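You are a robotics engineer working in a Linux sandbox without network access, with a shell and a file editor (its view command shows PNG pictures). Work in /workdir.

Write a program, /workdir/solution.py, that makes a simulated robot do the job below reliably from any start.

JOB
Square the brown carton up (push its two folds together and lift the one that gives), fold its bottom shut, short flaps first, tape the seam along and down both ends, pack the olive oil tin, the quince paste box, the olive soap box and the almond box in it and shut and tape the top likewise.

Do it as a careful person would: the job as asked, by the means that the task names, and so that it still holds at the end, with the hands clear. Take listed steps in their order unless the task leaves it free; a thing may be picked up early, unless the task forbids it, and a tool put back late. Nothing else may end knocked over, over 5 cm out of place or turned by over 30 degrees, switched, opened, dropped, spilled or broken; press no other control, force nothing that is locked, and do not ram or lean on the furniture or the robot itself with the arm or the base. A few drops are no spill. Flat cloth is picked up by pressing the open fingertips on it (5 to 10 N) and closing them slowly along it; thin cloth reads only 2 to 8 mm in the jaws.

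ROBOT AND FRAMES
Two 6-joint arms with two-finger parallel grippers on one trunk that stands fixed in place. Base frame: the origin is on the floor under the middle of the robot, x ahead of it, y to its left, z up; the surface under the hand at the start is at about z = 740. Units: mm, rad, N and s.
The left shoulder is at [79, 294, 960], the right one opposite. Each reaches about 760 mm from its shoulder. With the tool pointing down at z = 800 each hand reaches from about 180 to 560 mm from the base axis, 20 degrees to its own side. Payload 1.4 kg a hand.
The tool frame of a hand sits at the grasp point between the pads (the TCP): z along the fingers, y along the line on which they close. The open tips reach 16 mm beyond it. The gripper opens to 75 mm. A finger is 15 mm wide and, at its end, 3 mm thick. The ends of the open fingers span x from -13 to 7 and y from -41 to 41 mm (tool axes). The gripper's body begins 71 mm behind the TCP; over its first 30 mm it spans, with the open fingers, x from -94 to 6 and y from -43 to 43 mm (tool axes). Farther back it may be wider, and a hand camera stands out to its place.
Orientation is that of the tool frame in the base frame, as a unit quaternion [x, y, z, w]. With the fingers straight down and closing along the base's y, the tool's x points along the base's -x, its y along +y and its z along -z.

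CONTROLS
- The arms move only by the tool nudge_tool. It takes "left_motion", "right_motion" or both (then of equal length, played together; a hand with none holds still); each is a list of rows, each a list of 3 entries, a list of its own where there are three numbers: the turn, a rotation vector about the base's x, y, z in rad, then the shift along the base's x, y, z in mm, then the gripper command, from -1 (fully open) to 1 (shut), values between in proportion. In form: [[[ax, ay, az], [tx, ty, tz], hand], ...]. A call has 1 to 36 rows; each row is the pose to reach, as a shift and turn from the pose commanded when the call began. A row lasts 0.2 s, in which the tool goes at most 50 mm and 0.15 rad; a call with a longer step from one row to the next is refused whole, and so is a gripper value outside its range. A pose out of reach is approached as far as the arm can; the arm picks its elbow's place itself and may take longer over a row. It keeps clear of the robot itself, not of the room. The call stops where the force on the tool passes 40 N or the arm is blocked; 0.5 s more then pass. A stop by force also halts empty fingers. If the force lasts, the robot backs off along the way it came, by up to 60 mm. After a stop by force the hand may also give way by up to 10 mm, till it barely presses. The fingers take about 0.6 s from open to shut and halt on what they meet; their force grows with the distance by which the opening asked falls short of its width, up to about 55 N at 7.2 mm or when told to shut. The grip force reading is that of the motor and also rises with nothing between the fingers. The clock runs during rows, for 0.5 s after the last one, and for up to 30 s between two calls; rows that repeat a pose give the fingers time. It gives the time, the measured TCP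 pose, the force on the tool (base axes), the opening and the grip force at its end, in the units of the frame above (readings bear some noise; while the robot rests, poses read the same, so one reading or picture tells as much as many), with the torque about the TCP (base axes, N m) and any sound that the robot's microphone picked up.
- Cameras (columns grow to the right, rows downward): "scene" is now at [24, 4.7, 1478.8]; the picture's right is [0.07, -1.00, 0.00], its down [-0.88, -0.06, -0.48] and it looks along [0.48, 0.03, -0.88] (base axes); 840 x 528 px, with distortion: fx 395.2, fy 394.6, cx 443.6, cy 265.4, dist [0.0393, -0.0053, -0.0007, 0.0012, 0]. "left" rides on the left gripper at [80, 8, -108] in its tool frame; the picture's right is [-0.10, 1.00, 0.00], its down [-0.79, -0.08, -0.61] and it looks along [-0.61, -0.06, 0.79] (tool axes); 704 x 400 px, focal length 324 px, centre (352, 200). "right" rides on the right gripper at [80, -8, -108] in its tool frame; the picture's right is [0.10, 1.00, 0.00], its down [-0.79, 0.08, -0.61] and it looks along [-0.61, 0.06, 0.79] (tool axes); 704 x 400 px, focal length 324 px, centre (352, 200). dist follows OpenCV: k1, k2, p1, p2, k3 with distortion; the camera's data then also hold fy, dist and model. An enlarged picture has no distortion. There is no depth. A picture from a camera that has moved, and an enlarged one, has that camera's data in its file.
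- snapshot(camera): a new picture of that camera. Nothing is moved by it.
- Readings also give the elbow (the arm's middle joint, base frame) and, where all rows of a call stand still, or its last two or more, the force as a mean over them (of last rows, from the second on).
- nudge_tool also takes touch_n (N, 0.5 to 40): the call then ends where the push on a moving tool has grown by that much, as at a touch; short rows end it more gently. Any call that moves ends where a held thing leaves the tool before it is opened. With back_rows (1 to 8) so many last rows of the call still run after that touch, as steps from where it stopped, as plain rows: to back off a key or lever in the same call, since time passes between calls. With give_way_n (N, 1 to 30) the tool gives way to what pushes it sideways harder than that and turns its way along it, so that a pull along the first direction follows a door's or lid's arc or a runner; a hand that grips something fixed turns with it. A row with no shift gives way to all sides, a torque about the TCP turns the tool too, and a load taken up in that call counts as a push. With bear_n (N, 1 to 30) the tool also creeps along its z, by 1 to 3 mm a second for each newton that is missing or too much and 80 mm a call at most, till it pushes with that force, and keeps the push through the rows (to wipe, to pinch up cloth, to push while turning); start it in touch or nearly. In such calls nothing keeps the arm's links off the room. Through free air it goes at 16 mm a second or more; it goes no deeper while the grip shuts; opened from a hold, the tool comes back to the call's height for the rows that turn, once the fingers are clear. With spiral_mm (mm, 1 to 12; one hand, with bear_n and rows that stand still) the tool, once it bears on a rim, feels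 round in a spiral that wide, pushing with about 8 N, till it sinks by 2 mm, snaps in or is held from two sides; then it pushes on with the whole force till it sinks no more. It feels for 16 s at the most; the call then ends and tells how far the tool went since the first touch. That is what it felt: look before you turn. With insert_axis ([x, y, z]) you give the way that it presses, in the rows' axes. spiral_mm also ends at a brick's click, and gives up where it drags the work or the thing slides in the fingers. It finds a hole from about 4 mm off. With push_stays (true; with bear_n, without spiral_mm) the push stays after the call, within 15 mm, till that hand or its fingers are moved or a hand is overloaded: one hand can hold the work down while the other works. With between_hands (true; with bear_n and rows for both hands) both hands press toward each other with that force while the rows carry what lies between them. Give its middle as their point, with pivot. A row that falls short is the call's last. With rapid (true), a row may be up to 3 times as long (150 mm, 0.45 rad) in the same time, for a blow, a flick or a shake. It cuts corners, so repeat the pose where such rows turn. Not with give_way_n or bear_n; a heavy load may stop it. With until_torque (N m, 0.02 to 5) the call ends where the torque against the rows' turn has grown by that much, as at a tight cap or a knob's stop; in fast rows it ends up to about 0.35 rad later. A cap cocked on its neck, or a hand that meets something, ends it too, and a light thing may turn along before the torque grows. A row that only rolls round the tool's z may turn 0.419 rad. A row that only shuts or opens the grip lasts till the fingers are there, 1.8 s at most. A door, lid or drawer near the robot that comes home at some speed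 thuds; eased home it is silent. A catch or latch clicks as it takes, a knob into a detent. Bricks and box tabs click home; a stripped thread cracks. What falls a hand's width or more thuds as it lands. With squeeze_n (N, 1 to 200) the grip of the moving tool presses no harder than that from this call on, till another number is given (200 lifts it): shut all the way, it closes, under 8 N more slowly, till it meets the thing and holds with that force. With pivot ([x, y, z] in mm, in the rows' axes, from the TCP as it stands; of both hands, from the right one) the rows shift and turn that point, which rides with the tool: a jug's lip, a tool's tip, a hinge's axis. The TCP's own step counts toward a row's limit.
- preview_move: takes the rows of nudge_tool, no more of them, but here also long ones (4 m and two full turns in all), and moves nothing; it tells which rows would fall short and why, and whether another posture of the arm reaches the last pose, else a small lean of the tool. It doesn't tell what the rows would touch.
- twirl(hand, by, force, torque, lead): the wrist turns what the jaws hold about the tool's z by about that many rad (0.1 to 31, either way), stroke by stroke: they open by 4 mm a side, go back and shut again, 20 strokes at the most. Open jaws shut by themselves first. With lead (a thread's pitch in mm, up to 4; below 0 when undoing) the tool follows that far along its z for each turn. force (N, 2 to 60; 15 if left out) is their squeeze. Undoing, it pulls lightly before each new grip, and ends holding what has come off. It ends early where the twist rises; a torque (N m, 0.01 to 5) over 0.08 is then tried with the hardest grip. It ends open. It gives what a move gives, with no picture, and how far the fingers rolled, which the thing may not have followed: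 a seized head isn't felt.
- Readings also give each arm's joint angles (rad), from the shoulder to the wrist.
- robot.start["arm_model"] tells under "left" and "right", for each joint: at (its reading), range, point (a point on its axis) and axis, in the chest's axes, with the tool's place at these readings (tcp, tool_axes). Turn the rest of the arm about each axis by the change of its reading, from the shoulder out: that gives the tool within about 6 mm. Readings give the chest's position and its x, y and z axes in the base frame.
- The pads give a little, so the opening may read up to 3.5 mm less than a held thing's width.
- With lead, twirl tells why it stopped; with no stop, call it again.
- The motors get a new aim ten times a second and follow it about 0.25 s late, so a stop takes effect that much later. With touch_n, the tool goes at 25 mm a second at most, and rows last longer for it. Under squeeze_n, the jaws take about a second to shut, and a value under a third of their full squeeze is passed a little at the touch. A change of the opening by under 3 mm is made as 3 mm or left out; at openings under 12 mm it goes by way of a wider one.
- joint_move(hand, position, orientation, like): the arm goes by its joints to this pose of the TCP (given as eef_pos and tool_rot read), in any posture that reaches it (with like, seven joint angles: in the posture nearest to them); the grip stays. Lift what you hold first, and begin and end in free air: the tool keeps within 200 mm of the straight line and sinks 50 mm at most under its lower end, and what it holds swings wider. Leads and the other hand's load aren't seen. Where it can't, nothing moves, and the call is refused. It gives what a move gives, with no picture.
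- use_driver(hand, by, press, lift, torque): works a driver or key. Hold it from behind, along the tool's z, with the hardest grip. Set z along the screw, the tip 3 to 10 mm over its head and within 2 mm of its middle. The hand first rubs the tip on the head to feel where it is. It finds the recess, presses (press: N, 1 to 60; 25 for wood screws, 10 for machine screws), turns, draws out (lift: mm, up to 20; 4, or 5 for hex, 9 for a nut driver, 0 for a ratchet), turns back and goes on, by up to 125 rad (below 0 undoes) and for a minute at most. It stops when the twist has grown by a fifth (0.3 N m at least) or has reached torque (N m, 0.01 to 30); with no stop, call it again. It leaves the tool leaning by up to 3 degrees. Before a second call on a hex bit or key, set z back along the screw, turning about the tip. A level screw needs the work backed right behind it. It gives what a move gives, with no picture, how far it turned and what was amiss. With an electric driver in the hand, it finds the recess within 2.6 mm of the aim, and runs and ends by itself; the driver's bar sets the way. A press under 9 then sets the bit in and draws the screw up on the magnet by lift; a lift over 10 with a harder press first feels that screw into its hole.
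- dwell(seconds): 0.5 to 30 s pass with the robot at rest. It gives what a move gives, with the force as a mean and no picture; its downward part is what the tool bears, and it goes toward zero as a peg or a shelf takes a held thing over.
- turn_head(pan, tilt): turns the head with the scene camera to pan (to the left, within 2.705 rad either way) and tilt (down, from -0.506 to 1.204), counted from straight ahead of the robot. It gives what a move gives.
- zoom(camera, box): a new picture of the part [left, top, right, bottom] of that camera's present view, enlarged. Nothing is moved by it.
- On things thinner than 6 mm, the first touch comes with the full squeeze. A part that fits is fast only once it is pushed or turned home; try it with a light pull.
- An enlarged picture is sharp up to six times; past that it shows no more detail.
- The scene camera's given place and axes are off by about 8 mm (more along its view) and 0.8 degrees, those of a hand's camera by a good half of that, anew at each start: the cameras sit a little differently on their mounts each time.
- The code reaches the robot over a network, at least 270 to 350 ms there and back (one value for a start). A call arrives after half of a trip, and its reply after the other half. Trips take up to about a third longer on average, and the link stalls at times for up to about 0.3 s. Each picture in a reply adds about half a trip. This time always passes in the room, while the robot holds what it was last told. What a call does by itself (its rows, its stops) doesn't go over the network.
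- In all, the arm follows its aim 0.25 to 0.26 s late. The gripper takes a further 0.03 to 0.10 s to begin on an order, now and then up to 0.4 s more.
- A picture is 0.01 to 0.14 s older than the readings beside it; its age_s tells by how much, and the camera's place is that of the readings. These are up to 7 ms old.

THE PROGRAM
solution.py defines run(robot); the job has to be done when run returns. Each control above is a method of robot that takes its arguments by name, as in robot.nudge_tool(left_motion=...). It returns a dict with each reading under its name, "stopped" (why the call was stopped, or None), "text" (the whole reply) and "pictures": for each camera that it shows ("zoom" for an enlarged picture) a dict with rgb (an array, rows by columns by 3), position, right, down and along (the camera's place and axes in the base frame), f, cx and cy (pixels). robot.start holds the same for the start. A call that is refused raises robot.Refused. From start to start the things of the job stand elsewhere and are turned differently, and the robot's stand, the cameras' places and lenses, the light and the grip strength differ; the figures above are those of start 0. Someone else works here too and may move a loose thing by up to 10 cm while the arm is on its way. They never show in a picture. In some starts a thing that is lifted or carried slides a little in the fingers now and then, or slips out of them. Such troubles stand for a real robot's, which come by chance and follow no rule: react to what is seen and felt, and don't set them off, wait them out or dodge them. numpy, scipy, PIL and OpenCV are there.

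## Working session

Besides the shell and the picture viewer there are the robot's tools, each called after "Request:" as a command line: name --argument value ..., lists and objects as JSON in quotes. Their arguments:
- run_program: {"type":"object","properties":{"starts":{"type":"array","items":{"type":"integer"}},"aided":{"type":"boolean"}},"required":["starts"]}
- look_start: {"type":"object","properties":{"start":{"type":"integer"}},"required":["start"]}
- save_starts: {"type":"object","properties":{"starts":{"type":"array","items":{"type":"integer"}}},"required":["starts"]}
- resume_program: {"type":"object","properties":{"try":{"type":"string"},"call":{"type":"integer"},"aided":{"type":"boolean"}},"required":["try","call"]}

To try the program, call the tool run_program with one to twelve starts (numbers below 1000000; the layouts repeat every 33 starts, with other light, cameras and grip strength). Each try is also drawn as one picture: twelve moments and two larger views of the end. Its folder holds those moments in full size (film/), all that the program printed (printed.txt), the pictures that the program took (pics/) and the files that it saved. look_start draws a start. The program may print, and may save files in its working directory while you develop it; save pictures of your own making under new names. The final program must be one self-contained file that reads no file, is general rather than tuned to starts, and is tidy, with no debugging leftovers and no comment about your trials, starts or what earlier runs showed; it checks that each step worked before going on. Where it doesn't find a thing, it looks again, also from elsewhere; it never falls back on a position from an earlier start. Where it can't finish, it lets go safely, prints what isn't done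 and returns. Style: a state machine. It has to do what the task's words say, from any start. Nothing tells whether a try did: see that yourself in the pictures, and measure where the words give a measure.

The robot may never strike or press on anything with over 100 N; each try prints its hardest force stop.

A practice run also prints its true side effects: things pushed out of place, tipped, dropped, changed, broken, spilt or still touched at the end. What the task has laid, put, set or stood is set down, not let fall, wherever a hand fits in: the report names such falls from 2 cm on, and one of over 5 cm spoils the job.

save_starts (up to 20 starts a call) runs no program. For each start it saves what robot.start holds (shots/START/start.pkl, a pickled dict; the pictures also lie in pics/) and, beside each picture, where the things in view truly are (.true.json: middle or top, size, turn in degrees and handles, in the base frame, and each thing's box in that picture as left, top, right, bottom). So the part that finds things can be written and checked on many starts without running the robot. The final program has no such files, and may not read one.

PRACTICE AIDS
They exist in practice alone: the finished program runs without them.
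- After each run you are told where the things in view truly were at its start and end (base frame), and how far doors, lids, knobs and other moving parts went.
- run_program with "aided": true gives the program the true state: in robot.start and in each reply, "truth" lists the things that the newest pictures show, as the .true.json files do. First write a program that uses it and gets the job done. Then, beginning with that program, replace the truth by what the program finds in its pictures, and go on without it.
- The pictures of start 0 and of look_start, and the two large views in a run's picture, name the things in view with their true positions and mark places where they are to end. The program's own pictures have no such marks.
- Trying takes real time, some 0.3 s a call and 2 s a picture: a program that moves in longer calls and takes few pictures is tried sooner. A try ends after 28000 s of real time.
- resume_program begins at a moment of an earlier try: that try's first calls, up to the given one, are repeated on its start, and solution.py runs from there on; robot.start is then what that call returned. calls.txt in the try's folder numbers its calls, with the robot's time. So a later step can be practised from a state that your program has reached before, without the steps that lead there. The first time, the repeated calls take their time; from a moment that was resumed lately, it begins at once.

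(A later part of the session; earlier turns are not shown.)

```bash
cd /workdir; cat src/f_moves.py | sed -n 431,860p
```

```text
            arms.move({'left': Pose(told.p + np.clip(short, -25, 25), rot_z(np.clip(turn, -8, 8)) @ told.R)},
                      speed=50, turn=15, hold=1)
    there = Top(goal, top.z)
    leave_flap(arms, there, angle, 36)


def leave_flap(arms, top, angle, gap):
    """Draws the left hand off a flap. The light carton may come along, so the fingers feel whether it has."""
    for start, end in ((0, 65), (65, 115), (115, 150)):
        arms.move({'left': top.towing(angle, gap + start / 5, start)}, hold=3, squeeze_n=200)
        arms.move({'left': top.towing(angle, gap + start / 5, end)}, speed=100)
        arms.grip({'left': SHUT})
        if not pinched(arms, 'left'):
            return
    raise Trouble('the hand does not get off the flap')


def start_short(arms, top):
    """Bends the short flaps half in with the pads. On the smooth fingertips the open sleeve would slip and collapse."""
    arms.move({hand: top.fork(hand, 0, off=10) for hand in SIDE}, speed=80, hold=1)
    arms.move({hand: [top.fork(hand, angle, min(angle / 2, 6.5)) for angle in np.linspace(0, 70, 8)] for hand in SIDE},
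              speed=80, hold=2)
    arms.move({hand: [top.fork(hand, 35), top.fork(hand, 15, off=10), top.fork(hand, 0, off=25, up=45)] for hand in SIDE},
              speed=100)


class Fold:
    """A fingertip that folds a flap over. Where the flap lags, it pushes harder and keeps from sliding to the hinge.

    The tables give the distance from the hinge, the hand's tilt and heading, and the force, at some angles of the flap.
    """

    def __init__(self, arms, top, hand, hinge, inward, **tables):
        self.arms, self.top, self.hand, self.hinge, self.inward = arms, top, hand, hinge, inward
        self.tables, self.further, self.harder = tables, 0.0, 0.0

    def value(self, name, angle):
        return ramp(angle, *zip(*self.tables[name].items()))

    def pose(self, angle, firm=0.0, off=0.0, further=0.0):
        radius = self.value('radius', angle) + self.further * firm + further
        point, out = on_flap(self.hinge, self.inward, angle, radius, off)
        force = Z * ramp(angle, [0, 25, 45, 80], [0, 1.2, 1.2, 0]) - out * (self.value('force', angle) + self.harder)
        return self.top.press(self.hand, point, aim(self.value('heading', angle), self.value('tilt', angle)), force * firm)

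    def felt(self):
        """The flap's angle, and the fingertip's distance from the hinge."""
        lever = self.top.local(self.arms.pose(self.hand).tips) - self.hinge
        return 94 - bearing((lever @ self.inward, lever[2])), np.hypot(lever @ self.inward, lever[2])

    def follows(self, angle):
        felt, radius = self.felt()
        slid = self.value('radius', angle) - radius
        self.further = np.clip(self.further + 0.8 * (slid - np.clip(slid, -6, 0)), -15, 22)
        self.harder = np.clip(self.harder + 1.3 * (felt < angle - 8) - 1.3 * (felt > angle + 5), 0, 5)
        return felt >= angle - 8

    def check(self, least):
        felt, radius = self.felt()
        if not (least < felt < 185 and radius > 22):
            raise Trouble('the fingertip slid off a flap')


def short_fold(arms, top, hand):
    inward = -Y * SIDE[hand]
    return Fold(arms, top, hand, -112 * inward - 3.5 * Z, inward, radius={90: 56, 150: 46},
                heading={0: -90} if hand == 'left' else {0: 55, 90: 65}, tilt={0: 52, 45: 43, 90: 32, 150: 18},
                force={15: 6, 50: 5, 90: 4, 150: 6})


def near_fold(arms, top):
    return Fold(arms, top, 'right', vec(-77, 52, 0), X, radius={0: 55}, heading={0: 0}, tilt={0: 55, 40: 50, 90: 34},
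                force={0: 0, 15: 10, 35: 10, 65: 8, 90: 9})


def fold_over(arms, folds, angles, brace=None):
    """Takes the flaps through some angles, waiting for them at each."""
    for angle in angles:
        for _ in range(3):
            poses = {fold.hand: fold.pose(angle, 1) for fold in folds}
            arms.move({**poses, 'left': brace(angle)} if brace else poses, speed=60, hold=1)
            if all([fold.follows(angle) for fold in folds]):
                break


def fold_short(arms, top, start, limits):
    """Folds the short flaps in, beyond shut, so that they stay down."""
    folds = {hand: short_fold(arms, top, hand) for hand in SIDE}

    def path(hand, first, last, firm):
        return [folds[hand].pose(min(angle, limits[hand]), firm) for angle in np.linspace(first, last, 6)]

    arms.move({hand: fold.pose(start) for hand, fold in folds.items()}, speed=80)
    fold_over(arms, folds.values(), np.linspace(start + 14, 104, 7))
    arms.move({hand: path(hand, 110, 152, 1) for hand in SIDE}, speed=80, hold=15)
    for fold in folds.values():
        fold.check(85)
    arms.move({hand: path(hand, 152, 90, 0) + [folds[hand].pose(70, 0, 70, -26)] for hand in SIDE}, speed=100)


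def fold_far(arms, top, start):
    """Rolls the far flap down with the left hand, from the angle at which it stands, and keeps hold of it."""
    clear = 90 * (start > 0)
    arms.move({'left': top.pinch(start, 50), 'right': top.prod(-62, 20 + clear)}, speed=80, hold=1)
    arms.grip({'left': SHUT}, hold=4, squeeze=40)
    check_pinched(arms, ['left'])
    arms.move({'left': top.pinch(start, SHUT, 7), 'right': top.prod(-62, clear - 12, 2)}, speed=80, hold=1)
    arms.move({'left': [top.pinch(angle, SHUT, 7) for angle in np.linspace(start, 84, 8)] + [top.pinch(84, SHUT, 8)]},
              speed=80, turn=29, hold=1)
    arms.move({'right': top.prod(-70, max(clear, 60))})


def fold_near(arms, top, most):
    """Pushes the near flap over with the right hand. The left one holds the carton against that, with a force at most."""
    def brace(angle):
        return top.pinch(ramp(angle, [52, 76], [84, 55]), SHUT, ramp(angle, [52, 76], [7, 5]),
                         most * ramp(angle, [0, 15, 30, 65, 100], [0, 1, 1, 0.7, 0.1]))

    near = near_fold(arms, top)
    way = [near.pose(0, 0, off, up).moved(top.carton.R @ Y * y) for off, y, up in ((0, -115, 90), (50, -75, 80), (35, -35, 20))]
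    arms.move({'right': way + [near.pose(0, 0, 25)]}, hold=1)
    arms.move({'left': [brace(angle) for angle in (0, 5, 10)], 'right': [near.pose(angle, 1) for angle in (0, 5, 10)]}, speed=60)
    fold_over(arms, [near], (18, 28, 40, 52, 64, 76, 88), brace)
    arms.move({'left': brace(100), 'right': near.pose(100, 1)}, speed=60, hold=10)
    near.check(75)
    arms.move({'left': top.pinch(46, SHUT, 1), 'right': [near.pose(90), near.pose(60, off=5), near.pose(45, off=55)]}, speed=100)


# ---------------------------------------------------------------------------------------------- taping

GUN_GRIP, GUN_GRIP_AXES = vec(187, 38, 5), rot_y(-15) @ rot_z(180)
GUN_WEIGHT, GUN_MIDDLE = 4.3, vec(130, 45, 0)
HANDY = Place(650, -599, 202)  # A place at which the arm gets at the lying gun well.


class TapeGun:
    """The tape gun in the right hand."""

    def __init__(self, arms):
        self.arms, self.grip = arms, GUN_GRIP

    def pose(self, roller, G, force=np.zeros(3), carried=1.0):
        pose = Pose(roller + G @ self.grip, G @ GUN_GRIP_AXES)
        return loaded('right', pose, (force, roller), (Z * GUN_WEIGHT * carried, roller + G @ GUN_MIDDLE))

    def over(self, top, y, z, slope, push=0.0, up=0.0, aside=0.0):
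        """The roller in the plane of the seam, and the handle at a slope."""
        R = top.carton.R
        return self.pose(top.at(aside, y, z), R @ rot_x(slope) @ np.roll(np.eye(3), 1, 0), R @ vec(0, push, up))

    def felt(self):
        """The roller's place and the gun's axes by the arm's readings."""
        pose = self.arms.pose('right')
        G = pose.R @ GUN_GRIP_AXES.T
        return pose.p - G @ self.grip, G

    def solids(self):
        roller, G = self.felt()
        return [roller + points @ G.T for points in (ROLL, BAND)]

    def correct(self, roller):
        """Takes in where the roller truly is."""
        felt, G = self.felt()
        self.grip = self.grip - G.T @ (roller - felt)

    def at_handle(self, place, up=0.0, twist=None):
        """The hand at the handle of the lying gun."""
        roller, G = lying_gun(place)
        skew, tilt = twist or self.twist(place)
        return Pose(roller + G @ self.grip + Z * (up + tilt / 4), rot_z(skew) @ G @ rot_x(tilt) @ GUN_GRIP_AXES)

    def twist(self, place):
        """By how much the hand must be askew to the handle, and tilted about it, for the arm to get there."""
        def cost(twist):
            lack = 3 - min(3, *(margin('right', self.at_handle(place, up, twist)) for up in (0, 40)))
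            return twist[0] + 1.5 * twist[1] + 20 * lack

        return min(product(range(0, 52, 3), range(0, 37, 3)), key=cost)

    def over_handle(self, place):
        return self.at_handle(place, 80).opened(OPEN - 0.6 * self.twist(place)[1])

    def lying(self, place, up, carried=1.0):
        pose = self.at_handle(place, up)
        return loaded('right', pose, (Z * GUN_WEIGHT * carried, pose.p + lying_gun(place)[1] @ (GUN_MIDDLE - self.grip)))

    def halfway(self):
        """Up to this pose the gun is carried level and low, so that it would not fall far or roll away."""
        return self.lying(Place(430, -560, 260).shifted(-187, 38), 70)

    def level(self):
        return self.arms.told['right'].R[2, 2] < -0.5

    def take(self, place):
        self.arms.move({'right': self.at_handle(place, 30)}, speed=100, hold=1)
        self.arms.move({'right': self.at_handle(place).moved(self.arms.lag('right'))}, speed=60, hold=1)
        self.arms.grip({'right': SHUT}, hold=4)
        self.check()
        self.arms.move({'right': self.lying(place, 70)}, speed=100, hold=1)
        self.check()

    def held(self):
        return self.arms.told['right'].gap == SHUT and 17 < self.arms.gap('right') < 34

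    def check(self):
        if not self.held():
            raise Trouble('the tape gun is not between the fingers')

    def unbend(self):
        """Forgets the corrections, except for how far the handle has slid through the fingers."""
        self.grip = GUN_GRIP + X * np.clip(self.grip[0] - GUN_GRIP[0] - 5, 0, 70)

    def awkward(self, place):
        skew, tilt = self.twist(place)
        return skew > 38 or tilt > 25

    def berth(self, home):
        """The place near `home`, swung round the roll as little as need be, at which the arm can lay the gun."""
        if not self.awkward(home):
            nearer = home.shifted(0, -min(2 * self.twist(home)[1], 22))
            for swing in range(0, 50, 2):
                place = nearer.shifted(100, -55, swing).shifted(-100, 55)
                if self.twist(place)[0] == 0:
                    return place
        return HANDY

    def lay(self, place):
        arms, tilt = self.arms, self.twist(place)[1]
        arms.move({'right': [self.lying(place, tilt + 10), self.lying(place, tilt - 6, 0)]}, speed=80, hold=1)
        arms.move({'right': self.at_handle(place).opened(42)}, speed=40, hold=2)
        arms.grip({'right': OPEN - 0.6 * tilt}, hold=2)
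        arms.move({'right': [self.at_handle(place, 15), self.at_handle(place, 90)]}, speed=100)
        self.grip = GUN_GRIP


class GunSlide:
    """Slides the lying gun by the end of its handle. Turned round like this, the hand reaches farther."""

    END = (255, -38, GUN_HEIGHT - 9)

    def __init__(self, arms, start, goal):
        self.arms, self.start = arms, start
        self.goal = goal._replace(yaw=start.yaw + wrap(goal.yaw - start.yaw))
        far = max(start, goal, key=lambda place: norm(place.at(*self.END) - SHOULDER['right']))
        self.R = far.R.T @ upright('right', far.at(*self.END), aim(far.yaw + 180, 38), spare=5)

    def pose(self, share, off=0.0, gap=62):
        place = self.start.toward(self.goal, share)
        return tips_at(place.at(*self.END) + place.R @ (Z - self.R[:, 2]) * off / 2, place.R @ self.R, gap)

    def hover(self):
        return self.pose(0, 85)

    def run(self):
        arms = self.arms
        arms.move({'right': self.pose(0, 35)}, speed=100, hold=1)
        lag = arms.lag('right')
        arms.move({'right': self.pose(0).moved(lag)}, speed=60, hold=1)
        arms.grip({'right': 10}, hold=4)
        if not 17 < arms.gap('right') < 38:
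            raise Trouble('the tape gun is not between the fingers')
        arms.move({'right': [self.pose(share, 2, 10).moved(lag) for share in np.linspace(0, 1, 5)]}, speed=70, turn=20, hold=1)
        short = (self.pose(1).p - arms.pose('right').p) * (1, 1, 0)
        arms.move({'right': arms.told['right'].moved(np.clip(short, -20, 20))}, speed=50, hold=1)
        arms.move({'right': self.pose(1).moved(lag)}, hold=3)
        arms.move({'right': self.pose(1, 85)}, speed=100)


class Taping:
    """Lays a strip over the carton. The roller hops round the edges, since under a push it would shoot past them."""

    ON_TOP, ON_WALL = 17.0, 127.5
    LEAD = {-120: 1, -90: 3, 60: 0, 120: 5}  # Along the seam: how far beside it the aim must lie, as the wrist gives.
    ASIDE = vec(0, 6, -6)  # The tape takes only near the middle of the seam, so further tries are made to both sides.

    def __init__(self, gun, top, eye, attempt):
        self.gun, self.arms, self.top = gun, gun.arms, top
        self.sight = gun.felt()[0] - eye
        self.push, self.aside, self.whole = min(6 + 0.7 * attempt, 7.5), self.ASIDE[attempt % 3], True

    def run(self):
        """Tells whether the strip went from end to end in one piece."""
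        self.hold_flaps()
        self.arms.heard()
        try:
            self.up_right_end(self.feel_right_end())
            self.onto_flaps()
            self.along_seam()
            self.down_left_end()
        finally:
            self.leave()
        return self.whole

    def line(self, y):
        return self.aside + ramp(y, *zip(*self.LEAD.items()))

    def at(self, y, *place):
        return self.gun.over(self.top, y, *place, aside=self.line(y))

    def took(self):
        """Whether tape was laid since this was last asked."""
        sounds = self.arms.heard()
        self.whole &= 'snap' not in sounds
        return 'rip' in sounds

    def roller(self):
        return self.top.local(self.gun.felt()[0])

    def move(self, *poses, **left):
        self.arms.move({'right': poses, **left}, speed=50, hold=1)

    def settle(self, y, z, slope):
        """Takes the free roller to a point, and tells by how much the command had to lead it."""
        lead = np.zeros(3)
        for _ in range(3):
            self.move(self.at(y, z, slope).moved(lead))
            short = vec(self.line(y), y, z) - self.roller()
            if norm(short) < 5:
                break
            lead += self.top.carton.R @ np.clip(0.8 * short, -12, 12)
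        return lead

    def hold_flaps(self):
        steps = [self.top.astride(z, down, gap=OPEN) for z, down in ((50, 0), (8, 6), (4, 14))]
        self.arms.move({'left': steps}, speed=80, hold=1)
        self.arms.move({'left': self.top.astride()}, hold=3)

    def feel_right_end(self):
        """Touches the wall, which tells where along the line of sight the roller is."""
        at, wall = self.at, -self.ON_WALL
        self.arms.move({'right': [at(-158, 20, 86), at(-152, -40, 88)]}, speed=80)
        lead = self.settle(wall - 14, -48, 88) * (0.5, 0.5, 1)
        self.move(at(wall, -48, 88).moved(lead), at(wall, -48, 88, 3.5).moved(lead), left=self.top.astride(brace=2))
        beyond = np.clip(self.roller()[1] - wall - 4, -12, 28)
        self.gun.correct(self.gun.felt()[0] - self.sight / (self.sight @ self.top.carton.R)[1] * beyond)
        return lead

    def up_right_end(self, lead):
        """Sticks the tape on and rolls up. A roller that goes on without the left hand has gone over the edge early."""
        at, wall, push, left = self.at, -self.ON_WALL, self.push, self.arms.pose('left').tips
        self.move(at(wall, -56, 88, 3.5).moved(lead), at(wall, -56, 88, push).moved(lead), left=self.top.astride(brace=push - 3.5))
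        self.move(at(wall, -26, 88, push, 1.5).moved(lead))
        _, y, z = self.roller()
        if y > wall + 50 or 'rip' not in self.arms.heard():
            raise Trouble('the tape did not take on the right end')
        self.move(at(wall, -30 - z, 88, push - 0.5, 1.5).moved(lead))
        slid, gone = (self.arms.pose('left').tips - left) @ self.top.carton.R @ Y, self.roller()[1] - wall - 8
        if gone > slid + 35:
            self.touches_flaps(20)
            gone = slid
        self.top = Top(self.top.carton.shifted(0, max(0, gone)), self.top.z)
        self.move(at(wall - 4, -28 - z, 88).moved(lead), at(wall - 4, 34, 86), left=self.top.astride())

    def touches_flaps(self, most):
        """Takes in that the roller lies on the shut flaps."""
        self.gun.correct(self.gun.felt()[0] + Z * np.clip(self.ON_TOP - self.roller()[2], -most, most))

    def onto_flaps(self):
        self.took()
        for y, self.aside in zip((-99, -90, -90), self.aside + self.ASIDE):
            lead = self.settle(y, 31, 84)
            self.move(self.at(y, 14, 82, 0.6, -6.5).moved(lead))
            if self.roller()[2] > self.ON_TOP - 14:
                self.move(self.at(-65, 14, 80, 1, -9))
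                if self.took():
                    break
                self.move(self.at(-65, 31, 82))
        else:
            raise Trouble('the tape did not take on the flaps')
        if not self.whole:
            raise Trouble('the tape tore at the right edge')

    def along_seam(self):
        """Rolls on while the left hand makes way."""
        at, top = self.at, self.top
        way = [top.astride(down=0), top.astride(20, 0, y=85), top.astride(40, 0, y=115),
               top.beside_seam(55, 0, 60, 80).opened(32), top.beside_seam(45, 0, 70, 20)]
        self.arms.move({'right': at(-65, 14, 80, 1, -11), 'left': way}, speed=120, hold=1)
        self.move(at(10, 14, 60, 1.5, -11), at(70, 14, 46, 2, -11))
        self.touches_flaps(15)
        self.arms.move({'left': [top.beside_seam(30, 0), top.beside_seam(10, 0), top.beside_seam()]}, speed=100, hold=1)
        self.move(at(95, 15, 40, 1, -7), at(110, 15, 38, 1, -5), at(122, 14, 35, 0, -2))

    def down_left_end(self):
        """Presses the tape down the wall and tilts the gun till its blade cuts."""
        at, wall = self.at, self.ON_WALL + 4
        self.move(at(wall + 13, 12, 34))
        for push, self.aside in zip(self.push + np.arange(4), self.aside + np.append(self.ASIDE, 0)):
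            lead = self.settle(wall + 10, -9, 34) * (0.5, 0.5, 1)
            self.took()
            self.move(at(wall, -9, 34, -push).moved(lead), left=self.top.beside_seam(brace=push - 3.5))
            if self.took():
                break
            self.move(at(wall + 10, -9, 34).moved(lead), left=self.top.beside_seam())
        else:
            self.whole = False
        self.move(at(wall, -30, 35, -push, -1.5).moved(lead), left=self.top.beside_seam(brace=push - 3.5))
        self.took()
        self.move(at(wall, -58, 36, -push, -1).moved(lead))
        self.arms.heard()
        for slope in (46, 52, 58):
            self.move(at(wall, -60, slope, -push).moved(lead))
            if 'snap' in self.arms.heard():
                return
        self.move(at(150, -56, 52), at(160, 0, 52), at(155, 55, 55))

    def leave(self):
        """Lifts the gun and the left hand off the carton, from wherever they are."""
        arms, (_, y, z) = self.arms, self.roller()
        slope = bearing((self.gun.felt()[1][:, 0] @ self.top.carton.R)[1:])
        if y < 0:
            y -= 25
            arms.move({'right': [self.at(y, z, slope), self.at(y - 15, 75, 86)]}, speed=80, hold=1)
        elif z < 0:
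            y = max(y + 10, 150)
            self.move(self.at(y, z, slope))
        left = arms.pose('left').opened(None)
        arms.move({'left': [left.moved(Z * 15), left.moved(self.top.carton.R @ (65 * (y > 0), 0, 60))]}, speed=100)
        if y > 0:
            arms.move({'right': [self.at(y + 10, max(z, 40), 70), self.at(100, 100, 80), self.at(-100, 100, 85)]}, speed=120)
```

```bash
cd /workdir; cat src/a_base.py; cat dev/t_st.py
```

```text
"""Squares up the brown carton, tapes its bottom, packs the four goods and tapes its top.

Lengths are in mm, forces in N and angles in degrees, all in the robot's base frame unless said otherwise.
"""
import re
from collections import Counter
from contextlib import suppress
from itertools import product
from typing import NamedTuple

import cv2
import numpy as np
from scipy import ndimage
from scipy.optimize import least_squares
from scipy.spatial.transform import Rotation

# ---------------------------------------------------------------------------------------------- geometry

TABLE = 740.0
X, Y, Z = np.eye(3)
SIDE = {'left': 1.0, 'right': -1.0}
ramp = np.interp


class Trouble(Exception):
    """A step did not go as planned."""


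def vec(*values):
    return np.array(values, float)


def norm(v):
    return float(np.linalg.norm(v))


def unit(v):
    return np.asarray(v, float) / norm(v)


def sin(angle):
    return np.sin(np.radians(angle))


def cos(angle):
    return np.cos(np.radians(angle))


def bearing(v):
    return float(np.degrees(np.arctan2(v[1], v[0])))


def wrap(angle, period=360):
    return (angle + period / 2) % period - period / 2


def rot_x(angle):
    c, s = cos(angle), sin(angle)
    return np.array([[1, 0, 0], [0, c, -s], [0, s, c]])


def rot_y(angle):
    c, s = cos(angle), sin(angle)
    return np.array([[c, 0, s], [0, 1, 0], [-s, 0, c]])


def rot_z(angle):
    c, s = cos(angle), sin(angle)
    return np.array([[c, -s, 0], [s, c, 0], [0, 0, 1]])


def rot(axis, angle):
    return Rotation.from_rotvec(unit(axis) * np.radians(angle)).as_matrix()


def rotvec(matrix):
    return Rotation.from_matrix(matrix).as_rotvec()


class Place(NamedTuple):
    """Where the middle of a thing is, seen from above, and how the thing is turned."""
    x: float
    y: float
    yaw: float

    @property
    def xy(self):
        return vec(self.x, self.y)

    @property
    def R(self):
        return rot_z(self.yaw)

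    def at(self, x, y, z):
        """The point with these coordinates in the thing's axes; z is the height over the floor."""
        return vec(self.x, self.y, 0) + self.R @ vec(x, y, z)

    def local(self, points):
        return (np.asarray(points) - vec(self.x, self.y, 0)) @ self.R

    def shifted(self, x, y, yaw=0.0):
        return Place(*self.at(x, y, 0)[:2], self.yaw + yaw)

    def toward(self, other, share):
        return Place(*(np.array(self) + (np.array(other) - np.array(self)) * share))

    def near(self, other, mm, degrees):
        return norm(self.xy - other.xy) <= mm and abs(wrap(self.yaw - other.yaw, 180)) <= degrees


class Pose(NamedTuple):
    """A pose of the tool and the opening of its fingers (None: as it is)."""
    p: np.ndarray
    R: np.ndarray
    gap: float = None

    def moved(self, shift):
        return self._replace(p=self.p + shift)

    def opened(self, gap):
        return self._replace(gap=gap)

    @property
    def tips(self):
        return self.p + self.R[:, 2] * TIP


# ---------------------------------------------------------------------------------------------- the arms

TIP = 16.0
OPEN, SHUT = 75.0, 0.0
DOWN = rot_y(180)
SHOULDER = {hand: vec(60, 300 * side, 960) for hand, side in SIDE.items()}
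UPPER_ARM, FOREARM, WRIST = 264.0, np.hypot(245, 60), 74.0
ELBOW_BEND = bearing((245, 60))
LEAST_BEND = 16.0  # With a straighter elbow, the force readings run wild.
HAND = vec(44, 0, 166.3)
JOINT_MIN = np.degrees([-2.583, -1.536, 0.035, -1.536, 0.035, -2.059])
JOINT_MAX = np.degrees([3.019, 2.059, 3.054, 1.536, 3.107, 2.059])
JOINT_STIFFNESS = np.radians([80, 80, 80, 10, 10, 10])  # N m a degree


def forward(hand, q):
    """The tool's pose at these joint angles, and the places of shoulder, elbow and wrist."""
    mirror = -SIDE[hand]
    base = rot_z(mirror * q[0])
    shoulder = SHOULDER[hand] + base @ X * 20
    elbow = shoulder + base @ rot_y(q[1]) @ Z * UPPER_ARM
    wrist = elbow + base @ rot_y(q[1] + q[2] - ELBOW_BEND) @ Z * FOREARM
    pitched = base @ rot_y(q[1] + q[2] + q[3])
    centre = wrist + pitched @ Z * WRIST
    R = pitched @ rot_x(mirror * (q[4] - 90)) @ rot_z(mirror * q[5])
    return Pose(centre + R @ HAND, R), (shoulder, elbow, wrist, centre)


def inverse(hand, pose):
    """Joint angles for a pose (None if it is too far) and the degrees left to the nearest limit."""
    mirror = -SIDE[hand]
    d = pose.p - pose.R @ HAND - SHOULDER[hand]
    swing = bearing(d)
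    M = rot_z(-swing) @ pose.R
    pitch = wrap(bearing((M[2, 2], M[0, 2])) - 123) + 123
    yaw = -np.degrees(np.arcsin(np.clip(M[1, 2], -1, 1)))
    roll = bearing((rot_x(-yaw) @ rot_y(-pitch) @ M)[:, 0])
    out, up = norm(d[:2]) - 20 - WRIST * sin(pitch), d[2] - WRIST * cos(pitch)
    lack = np.hypot(out, up) - UPPER_ARM - FOREARM
    if lack > 0:
        return None, -LEAST_BEND - lack
    bend = np.degrees(np.arccos(max(-1, (out ** 2 + up ** 2 - UPPER_ARM ** 2 - FOREARM ** 2)
                                    / (2 * UPPER_ARM * FOREARM))))
    lift = bearing((up, out)) - bearing((UPPER_ARM + FOREARM * cos(bend), FOREARM * sin(bend)))
    elbow = bend + ELBOW_BEND
    q = vec(mirror * swing, lift, elbow, pitch - lift - elbow, mirror * yaw + 90, mirror * roll)
    return q, min(np.min(q - JOINT_MIN), np.min(JOINT_MAX - q), bend - LEAST_BEND)


def margin(hand, pose):
    return inverse(hand, pose)[1]


def reachable(hand, pose):
    """The pose itself, or one near it that the arm can take."""
    q, left = inverse(hand, pose)
    if left >= 1.7:
        return pose
    while q is None or q[2] - ELBOW_BEND < LEAST_BEND + 2:
        pose = pose.moved(-2 * unit(pose.p - pose.R @ HAND - SHOULDER[hand]))
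        q, left = inverse(hand, pose)
    return forward(hand, np.clip(q, JOINT_MIN + 1.8, JOINT_MAX - 1.8))[0].opened(pose.gap)


def loaded(hand, pose, *loads):
    """The command under which the soft arm rests at the pose while it exerts the loads (force, point)."""
    pose = reachable(hand, pose)
    q = inverse(hand, pose)[0]
    force = sum(f for f, _ in loads)
    moment = sum(np.cross(point - pose.p, f) for f, point in loads)
    torques = []
    for step in np.degrees(np.eye(6) * 1e-5):
        other = forward(hand, q + step)[0]
        torques.append(((other.p - pose.p) @ force + rotvec(other.R @ pose.R.T) @ moment) / 1e-2)
    return forward(hand, q + vec(*torques) / JOINT_STIFFNESS)[0].opened(pose.gap)


def tips_at(point, R, gap=None):
    return Pose(point - R[:, 2] * TIP, R, gap)


def pressing(hand, point, R, force, gap=None):
    """The command that makes the fingertips push with a force at a point."""
    return loaded(hand, tips_at(point, R, gap), (force, point))


def aim(heading, tilt, lean=0.0):
    """The tool tilted from straight down toward a heading, and leaned sideways."""
    return rot_z(heading) @ rot_x(lean) @ rot_y(-tilt) @ DOWN


def outward(hand, point):
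    return bearing(point[:2] - SHOULDER[hand][:2])


def upright(hand, point, R, least=0.0, spare=7.0):
    """R, tilted away from the shoulder as little as it takes to put the fingertips at a point."""
    axis = -rot_z(outward(hand, point)) @ Y
    for tilt in np.arange(least, 72):
        tilted = rot(axis, tilt) @ R
        if margin(hand, tips_at(point, tilted)) > spare:
            break
    return tilted


def hull(pose):
    """Points on the outline of a hand."""
    half = (OPEN if pose.gap is None else pose.gap) / 2 + 3
    points = [(-44 + 40 * cos(a), 40 * sin(a), z) for a in range(0, 360, 60) for z in (-110, -170, -210)]
    for s in (-1, 1):
        for t in (0, 0.3, 0.6, 1):
            points += [(-13 - 79 * t, s * (half + 10 * t), 16 - 70 * t), (7, s * (half + 28 * t), 16 - 76 * t)]
        points += [(x, 43 * s, z) for x in (-94, -44, 6) for z in (-73, -101)]
        points += [(x, 30 * s, z) for x in (65, 100) for z in (-105, -140)]
    return pose.p + np.array(points) @ pose.R.T


class Arms:
    """Moves the hands along waypoints and keeps track of what they were last told."""

    def __init__(self, robot):
        self.robot = robot
        self.reply = robot.start
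        self.told = {hand: self.pose(hand) for hand in SIDE}
        self.adrift, self.sounds = set(), set()

    def pose(self, hand):
        return Pose(vec(*self.reply[hand + '_eef_pos']),
                    Rotation.from_quat(self.reply[hand + '_tool_rot']).as_matrix(), self.gap(hand))

    def gap(self, hand):
        return self.reply[hand + '_grip_width']

    def force(self, hand):
        return vec(*self.reply[hand + '_contact_force'])

    def heard(self):
        """The sounds of the tape since this was last asked."""
        sounds, self.sounds = self.sounds, set()
        return sounds

    def lag(self, hand):
        return self.told[hand].p - self.pose(hand).p

    def move(self, paths, speed=150, turn=35, hold=0, **options):
        """Takes each hand through its pose or list of poses, in step, and rests for `hold` rows."""
        rows = self._rows(paths, min(speed * 0.2, 48), min(turn * 0.2, 8.3), hold)
        while any(rows.values()):
            motions = {hand + '_motion': [self._row(hand, pose) for pose in poses[:36]] for hand, poses in rows.items()}
            self._call(self.robot.nudge_tool, **motions, **options)
            self.sounds.update(re.findall(r'\b(?:rip|snap)\b', self.reply['text']))
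            short = re.search(r'out of reach.*?row (\d+).*?short by ([\d.]+) mm', self.reply['text'])
            done = int(short[1]) if short else 36
            self.told.update({hand: poses[:done][-1] for hand, poses in rows.items()})
            rows = {hand: poses[done:] for hand, poses in rows.items()}
            if self.reply['stopped']:
                self.told = {hand: self.pose(hand).opened(pose.gap) for hand, pose in self.told.items()}
                self.adrift.update(SIDE)
                raise Trouble(self.reply['stopped'])
            if short:
                self.adrift.update(rows)
                if float(short[2]) > 25:
                    raise Trouble('a pose was out of reach')

    def _call(self, control, **arguments):
        try:
            self.reply = control(**arguments)
        except self.robot.Refused as refusal:
            raise Trouble(f'a move was refused: {refusal}')

    def _row(self, hand, pose):
        start = self.told[hand]
        return [rotvec(pose.R @ start.R.T).tolist(), (pose.p - start.p).tolist(),
                float(np.clip(1 - 2 * pose.gap / OPEN, -1, 1))]

    def _rows(self, paths, step, turn, hold):
        paths = {hand: [path] if isinstance(path, Pose) else list(path) for hand, path in paths.items()}
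        last = {hand: self.told[hand] for hand in paths}
        rows = {hand: [] for hand in paths}
        for k in range(max(map(len, paths.values()))):
            goals = {hand: reachable(hand, path[min(k, len(path) - 1)]) for hand, path in paths.items()}
            turns = {hand: rotvec(goals[hand].R @ last[hand].R.T) for hand in paths}
            count = int(np.ceil(max(0.5, *(norm(goals[hand].p - last[hand].p) / step for hand in paths),
                                    *(np.degrees(norm(v)) / turn for v in turns.values()))))
            for hand, goal in goals.items():
                start = last[hand]
                gap = start.gap if goal.gap is None else goal.gap
                for share in np.arange(1, count + 1) / count:
                    R = Rotation.from_rotvec(turns[hand] * share).as_matrix() @ start.R
                    rows[hand].append(reachable(hand, Pose(start.p + (goal.p - start.p) * share, R, gap)))
                last[hand] = goal.opened(gap)
        return {hand: poses + poses[-1:] * hold for hand, poses in rows.items()}

    def grip(self, gaps, hold=3, squeeze=200):
        self.move({hand: self.told[hand].opened(gap) for hand, gap in gaps.items()}, hold=hold, squeeze_n=squeeze)

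    def anchor(self, hand):
        """Makes the command known again after a stop; the hand must be in free air."""
        if hand in self.adrift:
            pose = self.told[hand]
            self._call(self.robot.joint_move, hand=hand, position=pose.p.tolist(),
                       orientation=Rotation.from_matrix(pose.R).as_quat().tolist())
            self.adrift.discard(hand)

    def travel(self, goals, height, speed=200, turn=41, hold=1, **options):
        """Takes the hands to their goals by way of the joints, lifted over `height` (a function of points)."""
        self.move({hand: self._arch(hand, goal, height) for hand, goal in goals.items()}, speed, turn, hold, **options)

    def _arch(self, hand, goal, height, steps=12):
        start = self.told[hand]
        q0, q1 = (inverse(hand, reachable(hand, pose))[0] for pose in (start, goal))
        gap = start.gap if goal.gap is None else goal.gap
        poses = [forward(hand, q0 + (q1 - q0) * share)[0].opened(gap if share > 0.5 else max(gap, start.gap))
                 for share in np.linspace(0, 1, steps + 1)]
        lifts = vec(*(max(0, np.max(height(points) - points[:, 2])) for points in map(hull, poses)))
        lifts[[0, -1]] = 0
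        index = np.arange(steps + 1)
        for k in np.flatnonzero(lifts):
            lifts = np.maximum(lifts, ramp(index, [0, k, steps], [0, lifts[k], 0]))
        return [pose.moved(Z * lift) for pose, lift in zip(poses[1:], lifts[1:])]


def rest_pose(hand, heading):
    """A pose to the side, from which the arm hides nothing of the table."""
    heading *= SIDE[hand]
    return Pose(SHOULDER[hand] + rot_z(heading) @ vec(330, 0, 50), aim(heading, 25), SHUT)


REST = {'left': rest_pose('left', 40), 'right': rest_pose('right', 50)}
from h import *
import pickle
src('a_base','b_pic','c_find','d_eyes','e_plan','f_moves','g_job')
class U(pickle.Unpickler):
    def persistent_load(s,k): return None if k=='spy' else globals()[k]
def state(run,n): return U(open(f'/workdir/runs/{run}/state_{n}.pkl','rb')).load()[1]
if __name__=='__main__':
    C={}
    for d in sorted(glob.glob('/workdir/runs/1[5-6]*')):
        fs=sorted(glob.glob(d+'/state_*.pkl'),key=lambda f:int(f.split('_')[-1][:-4]))
        if len(fs)>3:
            try: s=U(open(fs[2],'rb')).load()[1]; C[int(d.split('start')[1])%33]=(*s['corner'].round(),round(s['far']),*vec(*s['work']).round()[:2])
            except Exception as e: pass
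    for k in sorted(C): print(k,*map(int,C[k]),end=' | ')
```

```bash
cd /workdir; cat src/e_plan.py; cat src/d_eyes.py; cat lg; ls runs | tail -20
```

```text
# ---------------------------------------------------------------------------------------------- making room

PACKING = Place(420, 12, 0)


class Patch(NamedTuple):
    """A rectangle on the table, or an array of them."""
    x: np.ndarray
    y: np.ndarray
    yaw: np.ndarray
    half_x: np.ndarray
    half_y: np.ndarray

    def extent(self, heading):
        return self.half_x * abs(cos(heading - self.yaw)) + self.half_y * abs(sin(heading - self.yaw))

    def gap(self, other):
        headings = (self.yaw, self.yaw + 90, other.yaw, other.yaw + 90)
        return np.max(np.broadcast_arrays(*(abs((other.x - self.x) * cos(h) + (other.y - self.y) * sin(h))
                                            - self.extent(h) - other.extent(h) for h in headings)), 0)

    def clear_of(self, others, room):
        return np.all([self.gap(other) > room for other in others], 0)


def good_patch(good, place):
    return Patch(*place, good.length / 2 + 2, good.width / 2)


def flat_patch(place):
    return Patch(*place, 126, 187)


def next_good(goods):
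    """The first of them in the order of packing."""
    return min(goods, key=GOODS.index)


def left_reach(place):
    return np.hypot(place.x - SHOULDER['left'][0], place.y - SHOULDER['left'][1])


class Shift(NamedTuple):
    """One good is to be carried or, where the fingers can't take it, dragged to a place."""
    good: Good
    goal: Place
    carried: bool


class Parking:
    """Plans how the goods get out of the way of the work, to where the left hand can take them for packing.

    Its tests take a place or an array of places, and some millimetres to spare.
    """

    def __init__(self, corner, work, carton, tall):
        self.corner, self.carton, self.tall = corner, carton, tall
        self.work_area = [Patch(500, -320, 0, 500, 500), Patch(work.x - 5, work.y, 0, 105, 295)] if work else []
        self.right = -50 if work else 165  # Behind the standing carton a good would be out of sight.
        self.rng = np.random.default_rng(0)
        self.shifts, self.expected = [], {}

    def parked(self, good, place, spare=0):
        return good_patch(good, place).clear_of(self.work_area, spare)

    def graspable(self, good, place, others, spare=0):
        reach = left_reach(place)
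        return ((reach > 230 + spare) & (reach < 510 - spare) & Patch(*place, 36, 48).clear_of(others, spare)
                & Patch(*place, 105, 70).clear_of(self.tall, spare))

    def packable(self, good, place, others, spare=0):
        carton = Patch(*PACKING, HALF_WIDE, HALF_LONG + 5)
        return self.graspable(good, place, others, spare) & Patch(*place, 105, 70).clear_of([carton], spare)

    def rim(self, good, place):
        """How far the middle half of a good is from the table's edges."""
        patch = good_patch(good, place)
        return np.minimum(place.x - self.corner[0] - patch.extent(0) / 2, self.corner[1] - place.y - patch.extent(90) / 2)

    def draggable(self, good, start, goal, others):
        way = np.degrees(np.arctan2(goal.y - start.y, goal.x - start.x))
        patch = good_patch(good, start)
        distance = np.hypot(goal.x - start.x, goal.y - start.y)
        length = distance + patch.extent(way)
        lane = Patch(start.x + cos(way) * length / 2, start.y + sin(way) * length / 2, way, length / 2,
                     np.maximum(patch.extent(way + 90), good_patch(good, goal).extent(way + 90)))
        return lane.clear_of(others + [self.carton], 2) & (distance > 35) & (abs(left_reach(goal) - 470) < 210)

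    @staticmethod
    def others(good, places):
        return [good_patch(other, place) for other, place in places.items() if other != good]

    def some_shift(self, good, places, count=400):
        """A shift of a good to a place that is picked by chance among the useful ones."""
        start, others = places[good], self.others(good, places)
        carried = bool(self.graspable(good, start, others)) and self.rng.random() < 0.85
        x, y = self.rng.uniform(self.corner[0], 700, count), self.rng.uniform(self.right, self.corner[1], count)
        swing = np.degrees(np.arctan2(y - SHOULDER['left'][1], x - SHOULDER['left'][0])) - outward('left', start.xy)
        goals = Place(x, y, self.rng.choice([90, 90, 90, 0, 45, 135], count) if carried else start.yaw + swing)
        spare = 6 if carried else 14
        graspable = self.graspable(good, goals, others, spare)
        rim = self.rim(good, goals)
        possible = ((rim > 18) & good_patch(good, goals).clear_of(others + [self.carton], 6 + spare)
                    & (graspable if carried else self.draggable(good, start, goals, others)))
        worth = (2 * self.parked(good, goals, spare) + 0.8 * graspable + 0.4 * self.packable(good, goals, others, spare)
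                 + self.rng.uniform(0, 0.5) * rise(rim, 20, 70) + self.rng.normal(0, 0.002, 2) @ np.array(goals[:2]))
        if not possible.any():
            return None
        best = np.argmax(np.where(possible, worth, -np.inf))
        return Shift(good, Place(*(float(values[best]) for values in goals)), carried)

    def unready(self, places, spare):
        """The goods that are in the way, or the next one to be packed if it can't be taken."""
        first = next_good(places)
        return ([good for good, place in places.items() if not self.parked(good, place, spare)]
                or [first][:not self.packable(first, places[first], self.others(first, places), spare)])

    def later_shifts(self, places):
        places, count = dict(places), 0
        for good in [good for good in GOODS if good in places]:
            count += not self.packable(good, places[good], self.others(good, places), 3)
            del places[good]
        return count

    def plan(self, places, tries=150):
        """The shortest series of shifts that was found."""
        best, lowest = None, np.inf
        for attempt in range(8 * tries):
            now, shifts, cost = dict(places), [], 0.0
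            while (unready := self.unready(now, 5)) and cost + len(unready) < min(lowest, 14):
                choice = unready if self.rng.random() < 0.85 else list(now)
                shift = self.some_shift(choice[self.rng.integers(len(choice))], now)
                if shift:
                    cost += ((1 if shift.carried else 1.2) + norm(shift.goal.xy - now[shift.good].xy) / 2000
                             + 0.5 * rise(self.rim(shift.good, shift.goal), 60, 20))
                    now[shift.good] = shift.goal
                    shifts.append(shift)
                elif self.rng.random() < 0.2:
                    break
            if not unready and (cost := cost + 1.2 * self.later_shifts(now)) < lowest:
                best, lowest = shifts, cost
            if best is not None and attempt >= tries:
                return best
        raise Trouble('there is no room to put the goods aside')

    def next_shift(self, places):
        """What to do next, or None if all is ready. A plan is kept as long as the goods lie as it expects."""
        if not self.unready(places, -3):
            return None
        if not (self.shifts and all(place.near(self.expected[good], 10, 12) for good, place in places.items())):
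            self.shifts, self.expected = self.plan(places), dict(places)
        shift = self.shifts.pop(0)
        self.expected[shift.good] = shift.goal
        return shift


def flat_route(start, goal, far, right):
    """Places that lead the flat carton toward a goal, with its edges kept short of `far` and left of `right`."""
    goal = goal._replace(yaw=start.yaw + np.clip(goal.yaw - start.yaw, -48, 48))
    route = [start.toward(goal, share) for share in np.linspace(0.15, 1, 7)]
    return [Place(min(place.x, far - flat_patch(place).extent(0)), max(place.y, right + flat_patch(place).extent(90)),
                  place.yaw) for place in route]


# ---------------------------------------------------------------------------------------------- cameras

GRAIN = Grid(950, 180, 500, -700, 2)
HEAD_TILT = 0.96


def matches(first, second):
    """The pixels at which two pictures show the same specks of the table."""
    level = GRAIN.level(TABLE)
    tops = [picture.sample(level).astype(np.float32) for picture in (first, second)]
    logs = [np.log(top.mean(2) + 8) for top in tops]
    a, b = (np.clip(128 + 300 * (cv2.GaussianBlur(g, (0, 0), 1) - cv2.GaussianBlur(g, (0, 0), 6)), 0, 255)
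            .astype(np.uint8) for g in logs)
    red, green, blue = np.moveaxis(tops[0], -1, 0)
    table = ((green > red * 1.12) & (blue > red * 1.05) & (green > blue * 0.95)).astype(np.float32)
    usable = cv2.blur(table, (17, 17)) > 0.8
    for picture in (first, second):
        usable &= picture.inside(picture.project(level), 15)
    specks = cv2.goodFeaturesToTrack(a, 400, 0.02, 6, mask=usable.astype(np.uint8), blockSize=7)
    if specks is None:
        raise Trouble('the table is not in sight')
    there, found, _ = cv2.calcOpticalFlowPyrLK(a, b, specks, None, winSize=(17, 17), maxLevel=2)
    back, again, _ = cv2.calcOpticalFlowPyrLK(b, a, there, None, winSize=(17, 17), maxLevel=2)
    good = (found & again).ravel().astype(bool) & (np.linalg.norm((back - specks)[:, 0], axis=1) < 0.3)
    return [picture.project(np.c_[GRAIN.point(pixels[good, 0]), np.full(good.sum(), TABLE)])
            for picture, pixels in ((first, specks), (second, there))]


def find_mount(first, others):
    """How the scene camera sits on the head, from pictures of the table with the head turned."""
    pairs = [matches(first, other) for other in others]

    def misfit(mount):
        base = Picture(first.data, mount)
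        errors = [(Picture(other.data, mount).project(base.on_level(here, TABLE)) - there).ravel()
                  for other, (here, there) in zip(others, pairs) if len(here)]
        return np.concatenate(errors + [0.3 * mount / vec(8, 8, 12, 1, 1, 1)])

    rough = least_squares(misfit, np.zeros(6), loss='soft_l1', f_scale=0.3).x
    return least_squares(misfit, rough, loss='cauchy', f_scale=0.3).x


class Eyes:
    """Takes pictures with the scene camera."""

    def __init__(self, robot):
        self.robot = robot
        self.mount = np.zeros(6)
        self.white = self.head = self.whole = self.box = self.last = None

    def picture(self, pan, tilt=HEAD_TILT):
        if self.head != (pan, tilt):
            self.robot.turn_head(pan=pan, tilt=tilt)
            self.head = pan, tilt
        self.whole = Picture(self.robot.snapshot(camera='scene')['pictures']['scene'], self.mount)
        return self.whole

    def calibrate(self):
        self.mount = np.zeros(6)
        *others, first = (self.picture(*head) for head in ((0.5, 1.07), (-0.5, 1.07), (0.0, 0.75), (0.0, 1.07)))
        self.mount = find_mount(first, others)
        self.white = white_point(first)

    def view(self, pan=0.0):
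        self.box, self.last = None, View(self.picture(pan).data, self.mount, self.white)
        return self.last

    def close_up(self, points, border=40):
        """An enlarged view that shows the points and some millimetres round them."""
        points = np.concatenate([points + shift for shift in block([-border] * 3, [border] * 3)])
        for pan in (0.0, np.radians(bearing(points.mean(0)))):
            if self.head != (pan, HEAD_TILT):
                self.picture(pan)
            pixels = self.whole.project(points)
            if self.whole.inside(pixels).all():
                break
        frame = vec(*self.whole.rgb.shape[1::-1])
        size = frame * np.clip(np.max(np.ptp(pixels, axis=0) / frame), 0.2, 1)
        low = np.clip((pixels.min(0) + pixels.max(0) - size) / 2, 0, frame - size)
        self.box = [int(value) for value in (*low, *(low + size))]
        return self.again()

    def again(self):
        """The last view, taken anew."""
        if not self.box:
            return self.view(self.head[0])
        self.last = View(self.robot.zoom(camera='scene', box=self.box)['pictures']['zoom'], self.mount, self.white)
        return self.last
#!/bin/bash
# lg run [lines] : condensed log
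for d in /workdir/runs/$1*; do echo "== $(basename $d)"; python3 - $d/log.txt ${2:-200} "${3:-}" <<'P'
import sys,re
out=[];prev=None
for l in open(sys.argv[1]):
    l=l.rstrip()
    if re.search(r'heard: rip(, rip)*$',l) or '^^^' in l or not l.strip(): continue
    if l.startswith('  T ') or l.startswith('    gun') and 'BAD' not in l: continue
    if l.startswith('    gun') and 'BAD' not in l or 'roller err' in l: continue
    l=re.sub(r'out of reach, approached as far as the arm can: row \d+ \(','OOR(',l); l=re.sub(r'\(hand on something outside\).*|\(the readings.*| and [\d.]+ rad\)|\(1 is at the shoulder\)','',l)
    if 'BAD' not in l: l=re.sub(r'err \[.*?\] |t90|\b(r|l|b)w=\d+','',l)
    l=re.sub(r'\s+',' ',l).replace('[ ','[').replace('. ',' ').replace('.]',']').replace('carton [','[')
    k=re.sub(r'[\d.]+','',l)
    if k==prev and 'OOR' in l: continue
    prev=k
    if re.match(r'\w+: ',l): l='!! '+l[:60]
    if l.startswith('[') : out.append(re.sub(r' t\d+\]',']',l))
    elif out: out[-1]+=' |'+l[:150]
if sys.argv[3]: out=[o for o in out if re.search(sys.argv[3],o)]
print('\n'.join(o[:330] for o in out[-int(sys.argv[2]):]))
P
done
165_start87
165_start88
165_start89
165_start90
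165_start91
165_start92
165_start93
166_start87
167_start100
167_start101
167_start66
167_start85
167_start90
167_start93
167_start94
167_start95
167_start96
167_start97
167_start98
167_start99
```

```bash
cd /workdir; ls dev | tr '\n' ' '; cat dev/h.py; grep -l "class Fake" dev/*.py
```

```text
allsrc.py camerr.py col.py dry.py dtrace.py e1.py e2.py e3.py e4.py e5.py ed.py etrace.py fake.py ftrace.py g.py g1.py gtrace.py guard.py h.py head.py k1.py kin.py lay.py lib.py lookend.py ltrace.py many.py p.py peek.py plan.txt reach1.py rollers.pkl scan.py scenes.pkl sim.py strace.py sweep.py t.py t1.py t2.py t_b.py t_b2.py t_c.py t_cage.py t_cal.py t_card.py t_col.py t_defl.py t_defl2.py t_dry.py t_false.py t_find.py t_good.py t_gun.py t_hue.py t_k.py t_lean.py t_mask.py t_p.py t_plan.py t_r.py t_reach.py t_roller.py t_roller2.py t_roller3.py t_spot.py t_st.py t_stow.py t_sun.py t_tin.py t_tin2.py t_tin3.py t_top.py t_twist.py th.py tips.py tp.py tp2.py trace.py tstep.py ttrace.py vis.py x.py x_slip.py import sys,json,glob,os,re,time,importlib
sys.path.insert(0,'/workdir')
import numpy as np, cv2
from PIL import Image
np.set_printoptions(suppress=True,precision=1,linewidth=170)
def src(*parts):
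    g=sys._getframe(1).f_globals
    for p in parts: exec(compile(open(f'/workdir/src/{p}.py').read(),f'/workdir/src/{p}.py','exec'),g)
def load(path):
    p=json.load(open(path.replace('.png','.json'))); p['rgb']=np.array(Image.open(path).convert('RGB')); return p
def save(ims,cols=3,name='/workdir/m.png',w=None):
    if w: ims=[cv2.resize(i,(w,int(i.shape[0]*w/i.shape[1])),interpolation=cv2.INTER_AREA) for i in ims]
    ims=[np.dstack([i]*3) if i.ndim==2 else i for i in ims]
    H=max(i.shape[0] for i in ims);W=max(i.shape[1] for i in ims)
    M=np.zeros((H*((len(ims)+cols-1)//cols),W*cols,3),np.uint8)
    for k,i in enumerate(ims): M[k//cols*H:k//cols*H+i.shape[0],k%cols*W:k%cols*W+i.shape[1]]=i
    Image.fromarray(M).save(name)
def label(im,t,at=(3,12)):
    im=np.ascontiguousarray(im); cv2.putText(im,str(t),at,0,0.42,(0,0,0),3); cv2.putText(im,str(t),at,0,0.42,(255,255,0),1); return im
def layout(i):
    o={}
    for f in sorted(glob.glob(f'/workdir/shots/{i%33}/pics/*.true.json')):
        for x in json.load(open(f))['things']: o[x['name']]=x
    return o
def shots(run):
    out=[]
    for d in sorted(glob.glob(f'/workdir/runs/{run}*')):
        if not os.path.exists(d+'/shots.jsonl'): continue
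        S=[json.loads(l) for l in open(d+'/shots.jsonl')]; F=sorted(glob.glob(d+'/pics/*.png'),key=lambda f:int(os.path.basename(f).split('_')[0]))[-len(S):]
        for s,f in zip(S,F): s['file']=f; s['run']=os.path.basename(d); out.append(s)
    return out
dev/dry.py
dev/fake.py
dev/sweep.py
```

```bash
cd /workdir/dev; cat fake.py | head -60; cat t_dry.py | head -60
```

```text
from h import *
src('a_base','b_pic','c_find','d_eyes','e_plan','f_moves')
class Fake:
    def __init__(s): s.told=dict(REST); s.log=[]; s.reply={'text':''}
    def move(s,paths,*a,**k):
        m={}
        for h,p in paths.items():
            p=[p] if isinstance(p,Pose) else list(p); m[h]=min(margin(h,q) for q in p); s.told[h]=p[-1]
        s.log.append('/'.join(f'{m[h]:.0f}' if h in m else '' for h in SIDE))
    def grip(s,*a,**k): pass
    def lag(s,h): return np.zeros(3)
    def gap(s,h): return 3
    def pose(s,h): return s.told[h]
    def travel(s,g,*a,**k): s.move(g)
if __name__=='__main__':
  for x in (479,495,510,525):
    for y in (-60,-105):
        a=Fake(); square_up(a,Place(x,y,0),142); print(x,y,*a.log)
  for T0,A in ((70,55),(64,50),(60,47)):
   for x in (490,510):
    for y in (-45,-105):
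      carton=Place(x,y,3); goal=Place(470,-80,6); first,last=carton.shifted(116,0),goal.shifted(-90,-5); o=[]
      def pose(hand,tipped,tilt,full=55):
        edge=first.toward(last,min(tipped/full,1)); return tips_at(edge.at(0,0,738)+edge.R@rot_y(tipped)@vec(-215,111.5*SIDE[hand],68),aim(edge.yaw,tilt))
      for h in SIDE:
        o+=[h[0],*[round(margin(h,tips_at(carton.at(-96-b,111.5*SIDE[h]-7,804+u),aim(3,T0)))) for b,u in ((50,120),(50,50),(35,10),(0,0))],'|',round(min(margin(h,pose(h,t,T0-t)) for t in np.linspace(0,A,6))),round(min(margin(h,pose(h,t,107-t)) for t in np.linspace(A,90,6)))]
      print(T0,x,y,*o)
import os,sys; os.chdir('/tmp')
exec(open('/workdir/solution.py').read())
class F:
    class Refused(Exception): pass
    def __init__(s): s.P={h:REST[h] for h in SIDE}; s.g={'left':0,'right':25}; s.start=s.rep(); s.text='rip'
    def rep(s):
        r={'t':0,'stopped':None,'text':getattr(s,'text','')}
        for h in SIDE: r.update({h+'_eef_pos':s.P[h].p,h+'_tool_rot':Rotation.from_matrix(s.P[h].R).as_quat(),h+'_grip_width':s.g[h],h+'_contact_force':[0,0,0]})
        return r
    def zoom(s,**k): return s.rep()
    def nudge_tool(s,**k):
        for h in SIDE:
            if h+'_motion' in k: w=k[h+'_motion'][-1]; s.P[h]=Pose(s.P[h].p+w[1],Rotation.from_rotvec(w[0]).as_matrix()@s.P[h].R)
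        return s.rep()
f=F(); spy=Spy(f); j=Dev(spy); spy.job=j; top=Top(BOTTOM.taping,BOTTOM.hinge)
j.gun.correct=lambda r:None
Taping.roller=lambda s:s.top.local(s.gun.felt()[0])*(1,1,0)+(0,0,17)
for text in ('rip',''):
    f.text=text; t=Taping(j.gun,top,vec(0,0,1480),0)
    for step in (t.hold_flaps,t.onto_flaps,t.along_seam,t.down_left_end,t.leave,lambda:leave_flap(j.arms,top,46,30),j.rest,lambda:tow(j.arms,top,0,TOP.taping)):
        try: step(); builtins.print('ok',spy.n,t.whole,t.aside)
        except Trouble as e: builtins.print(e)
```

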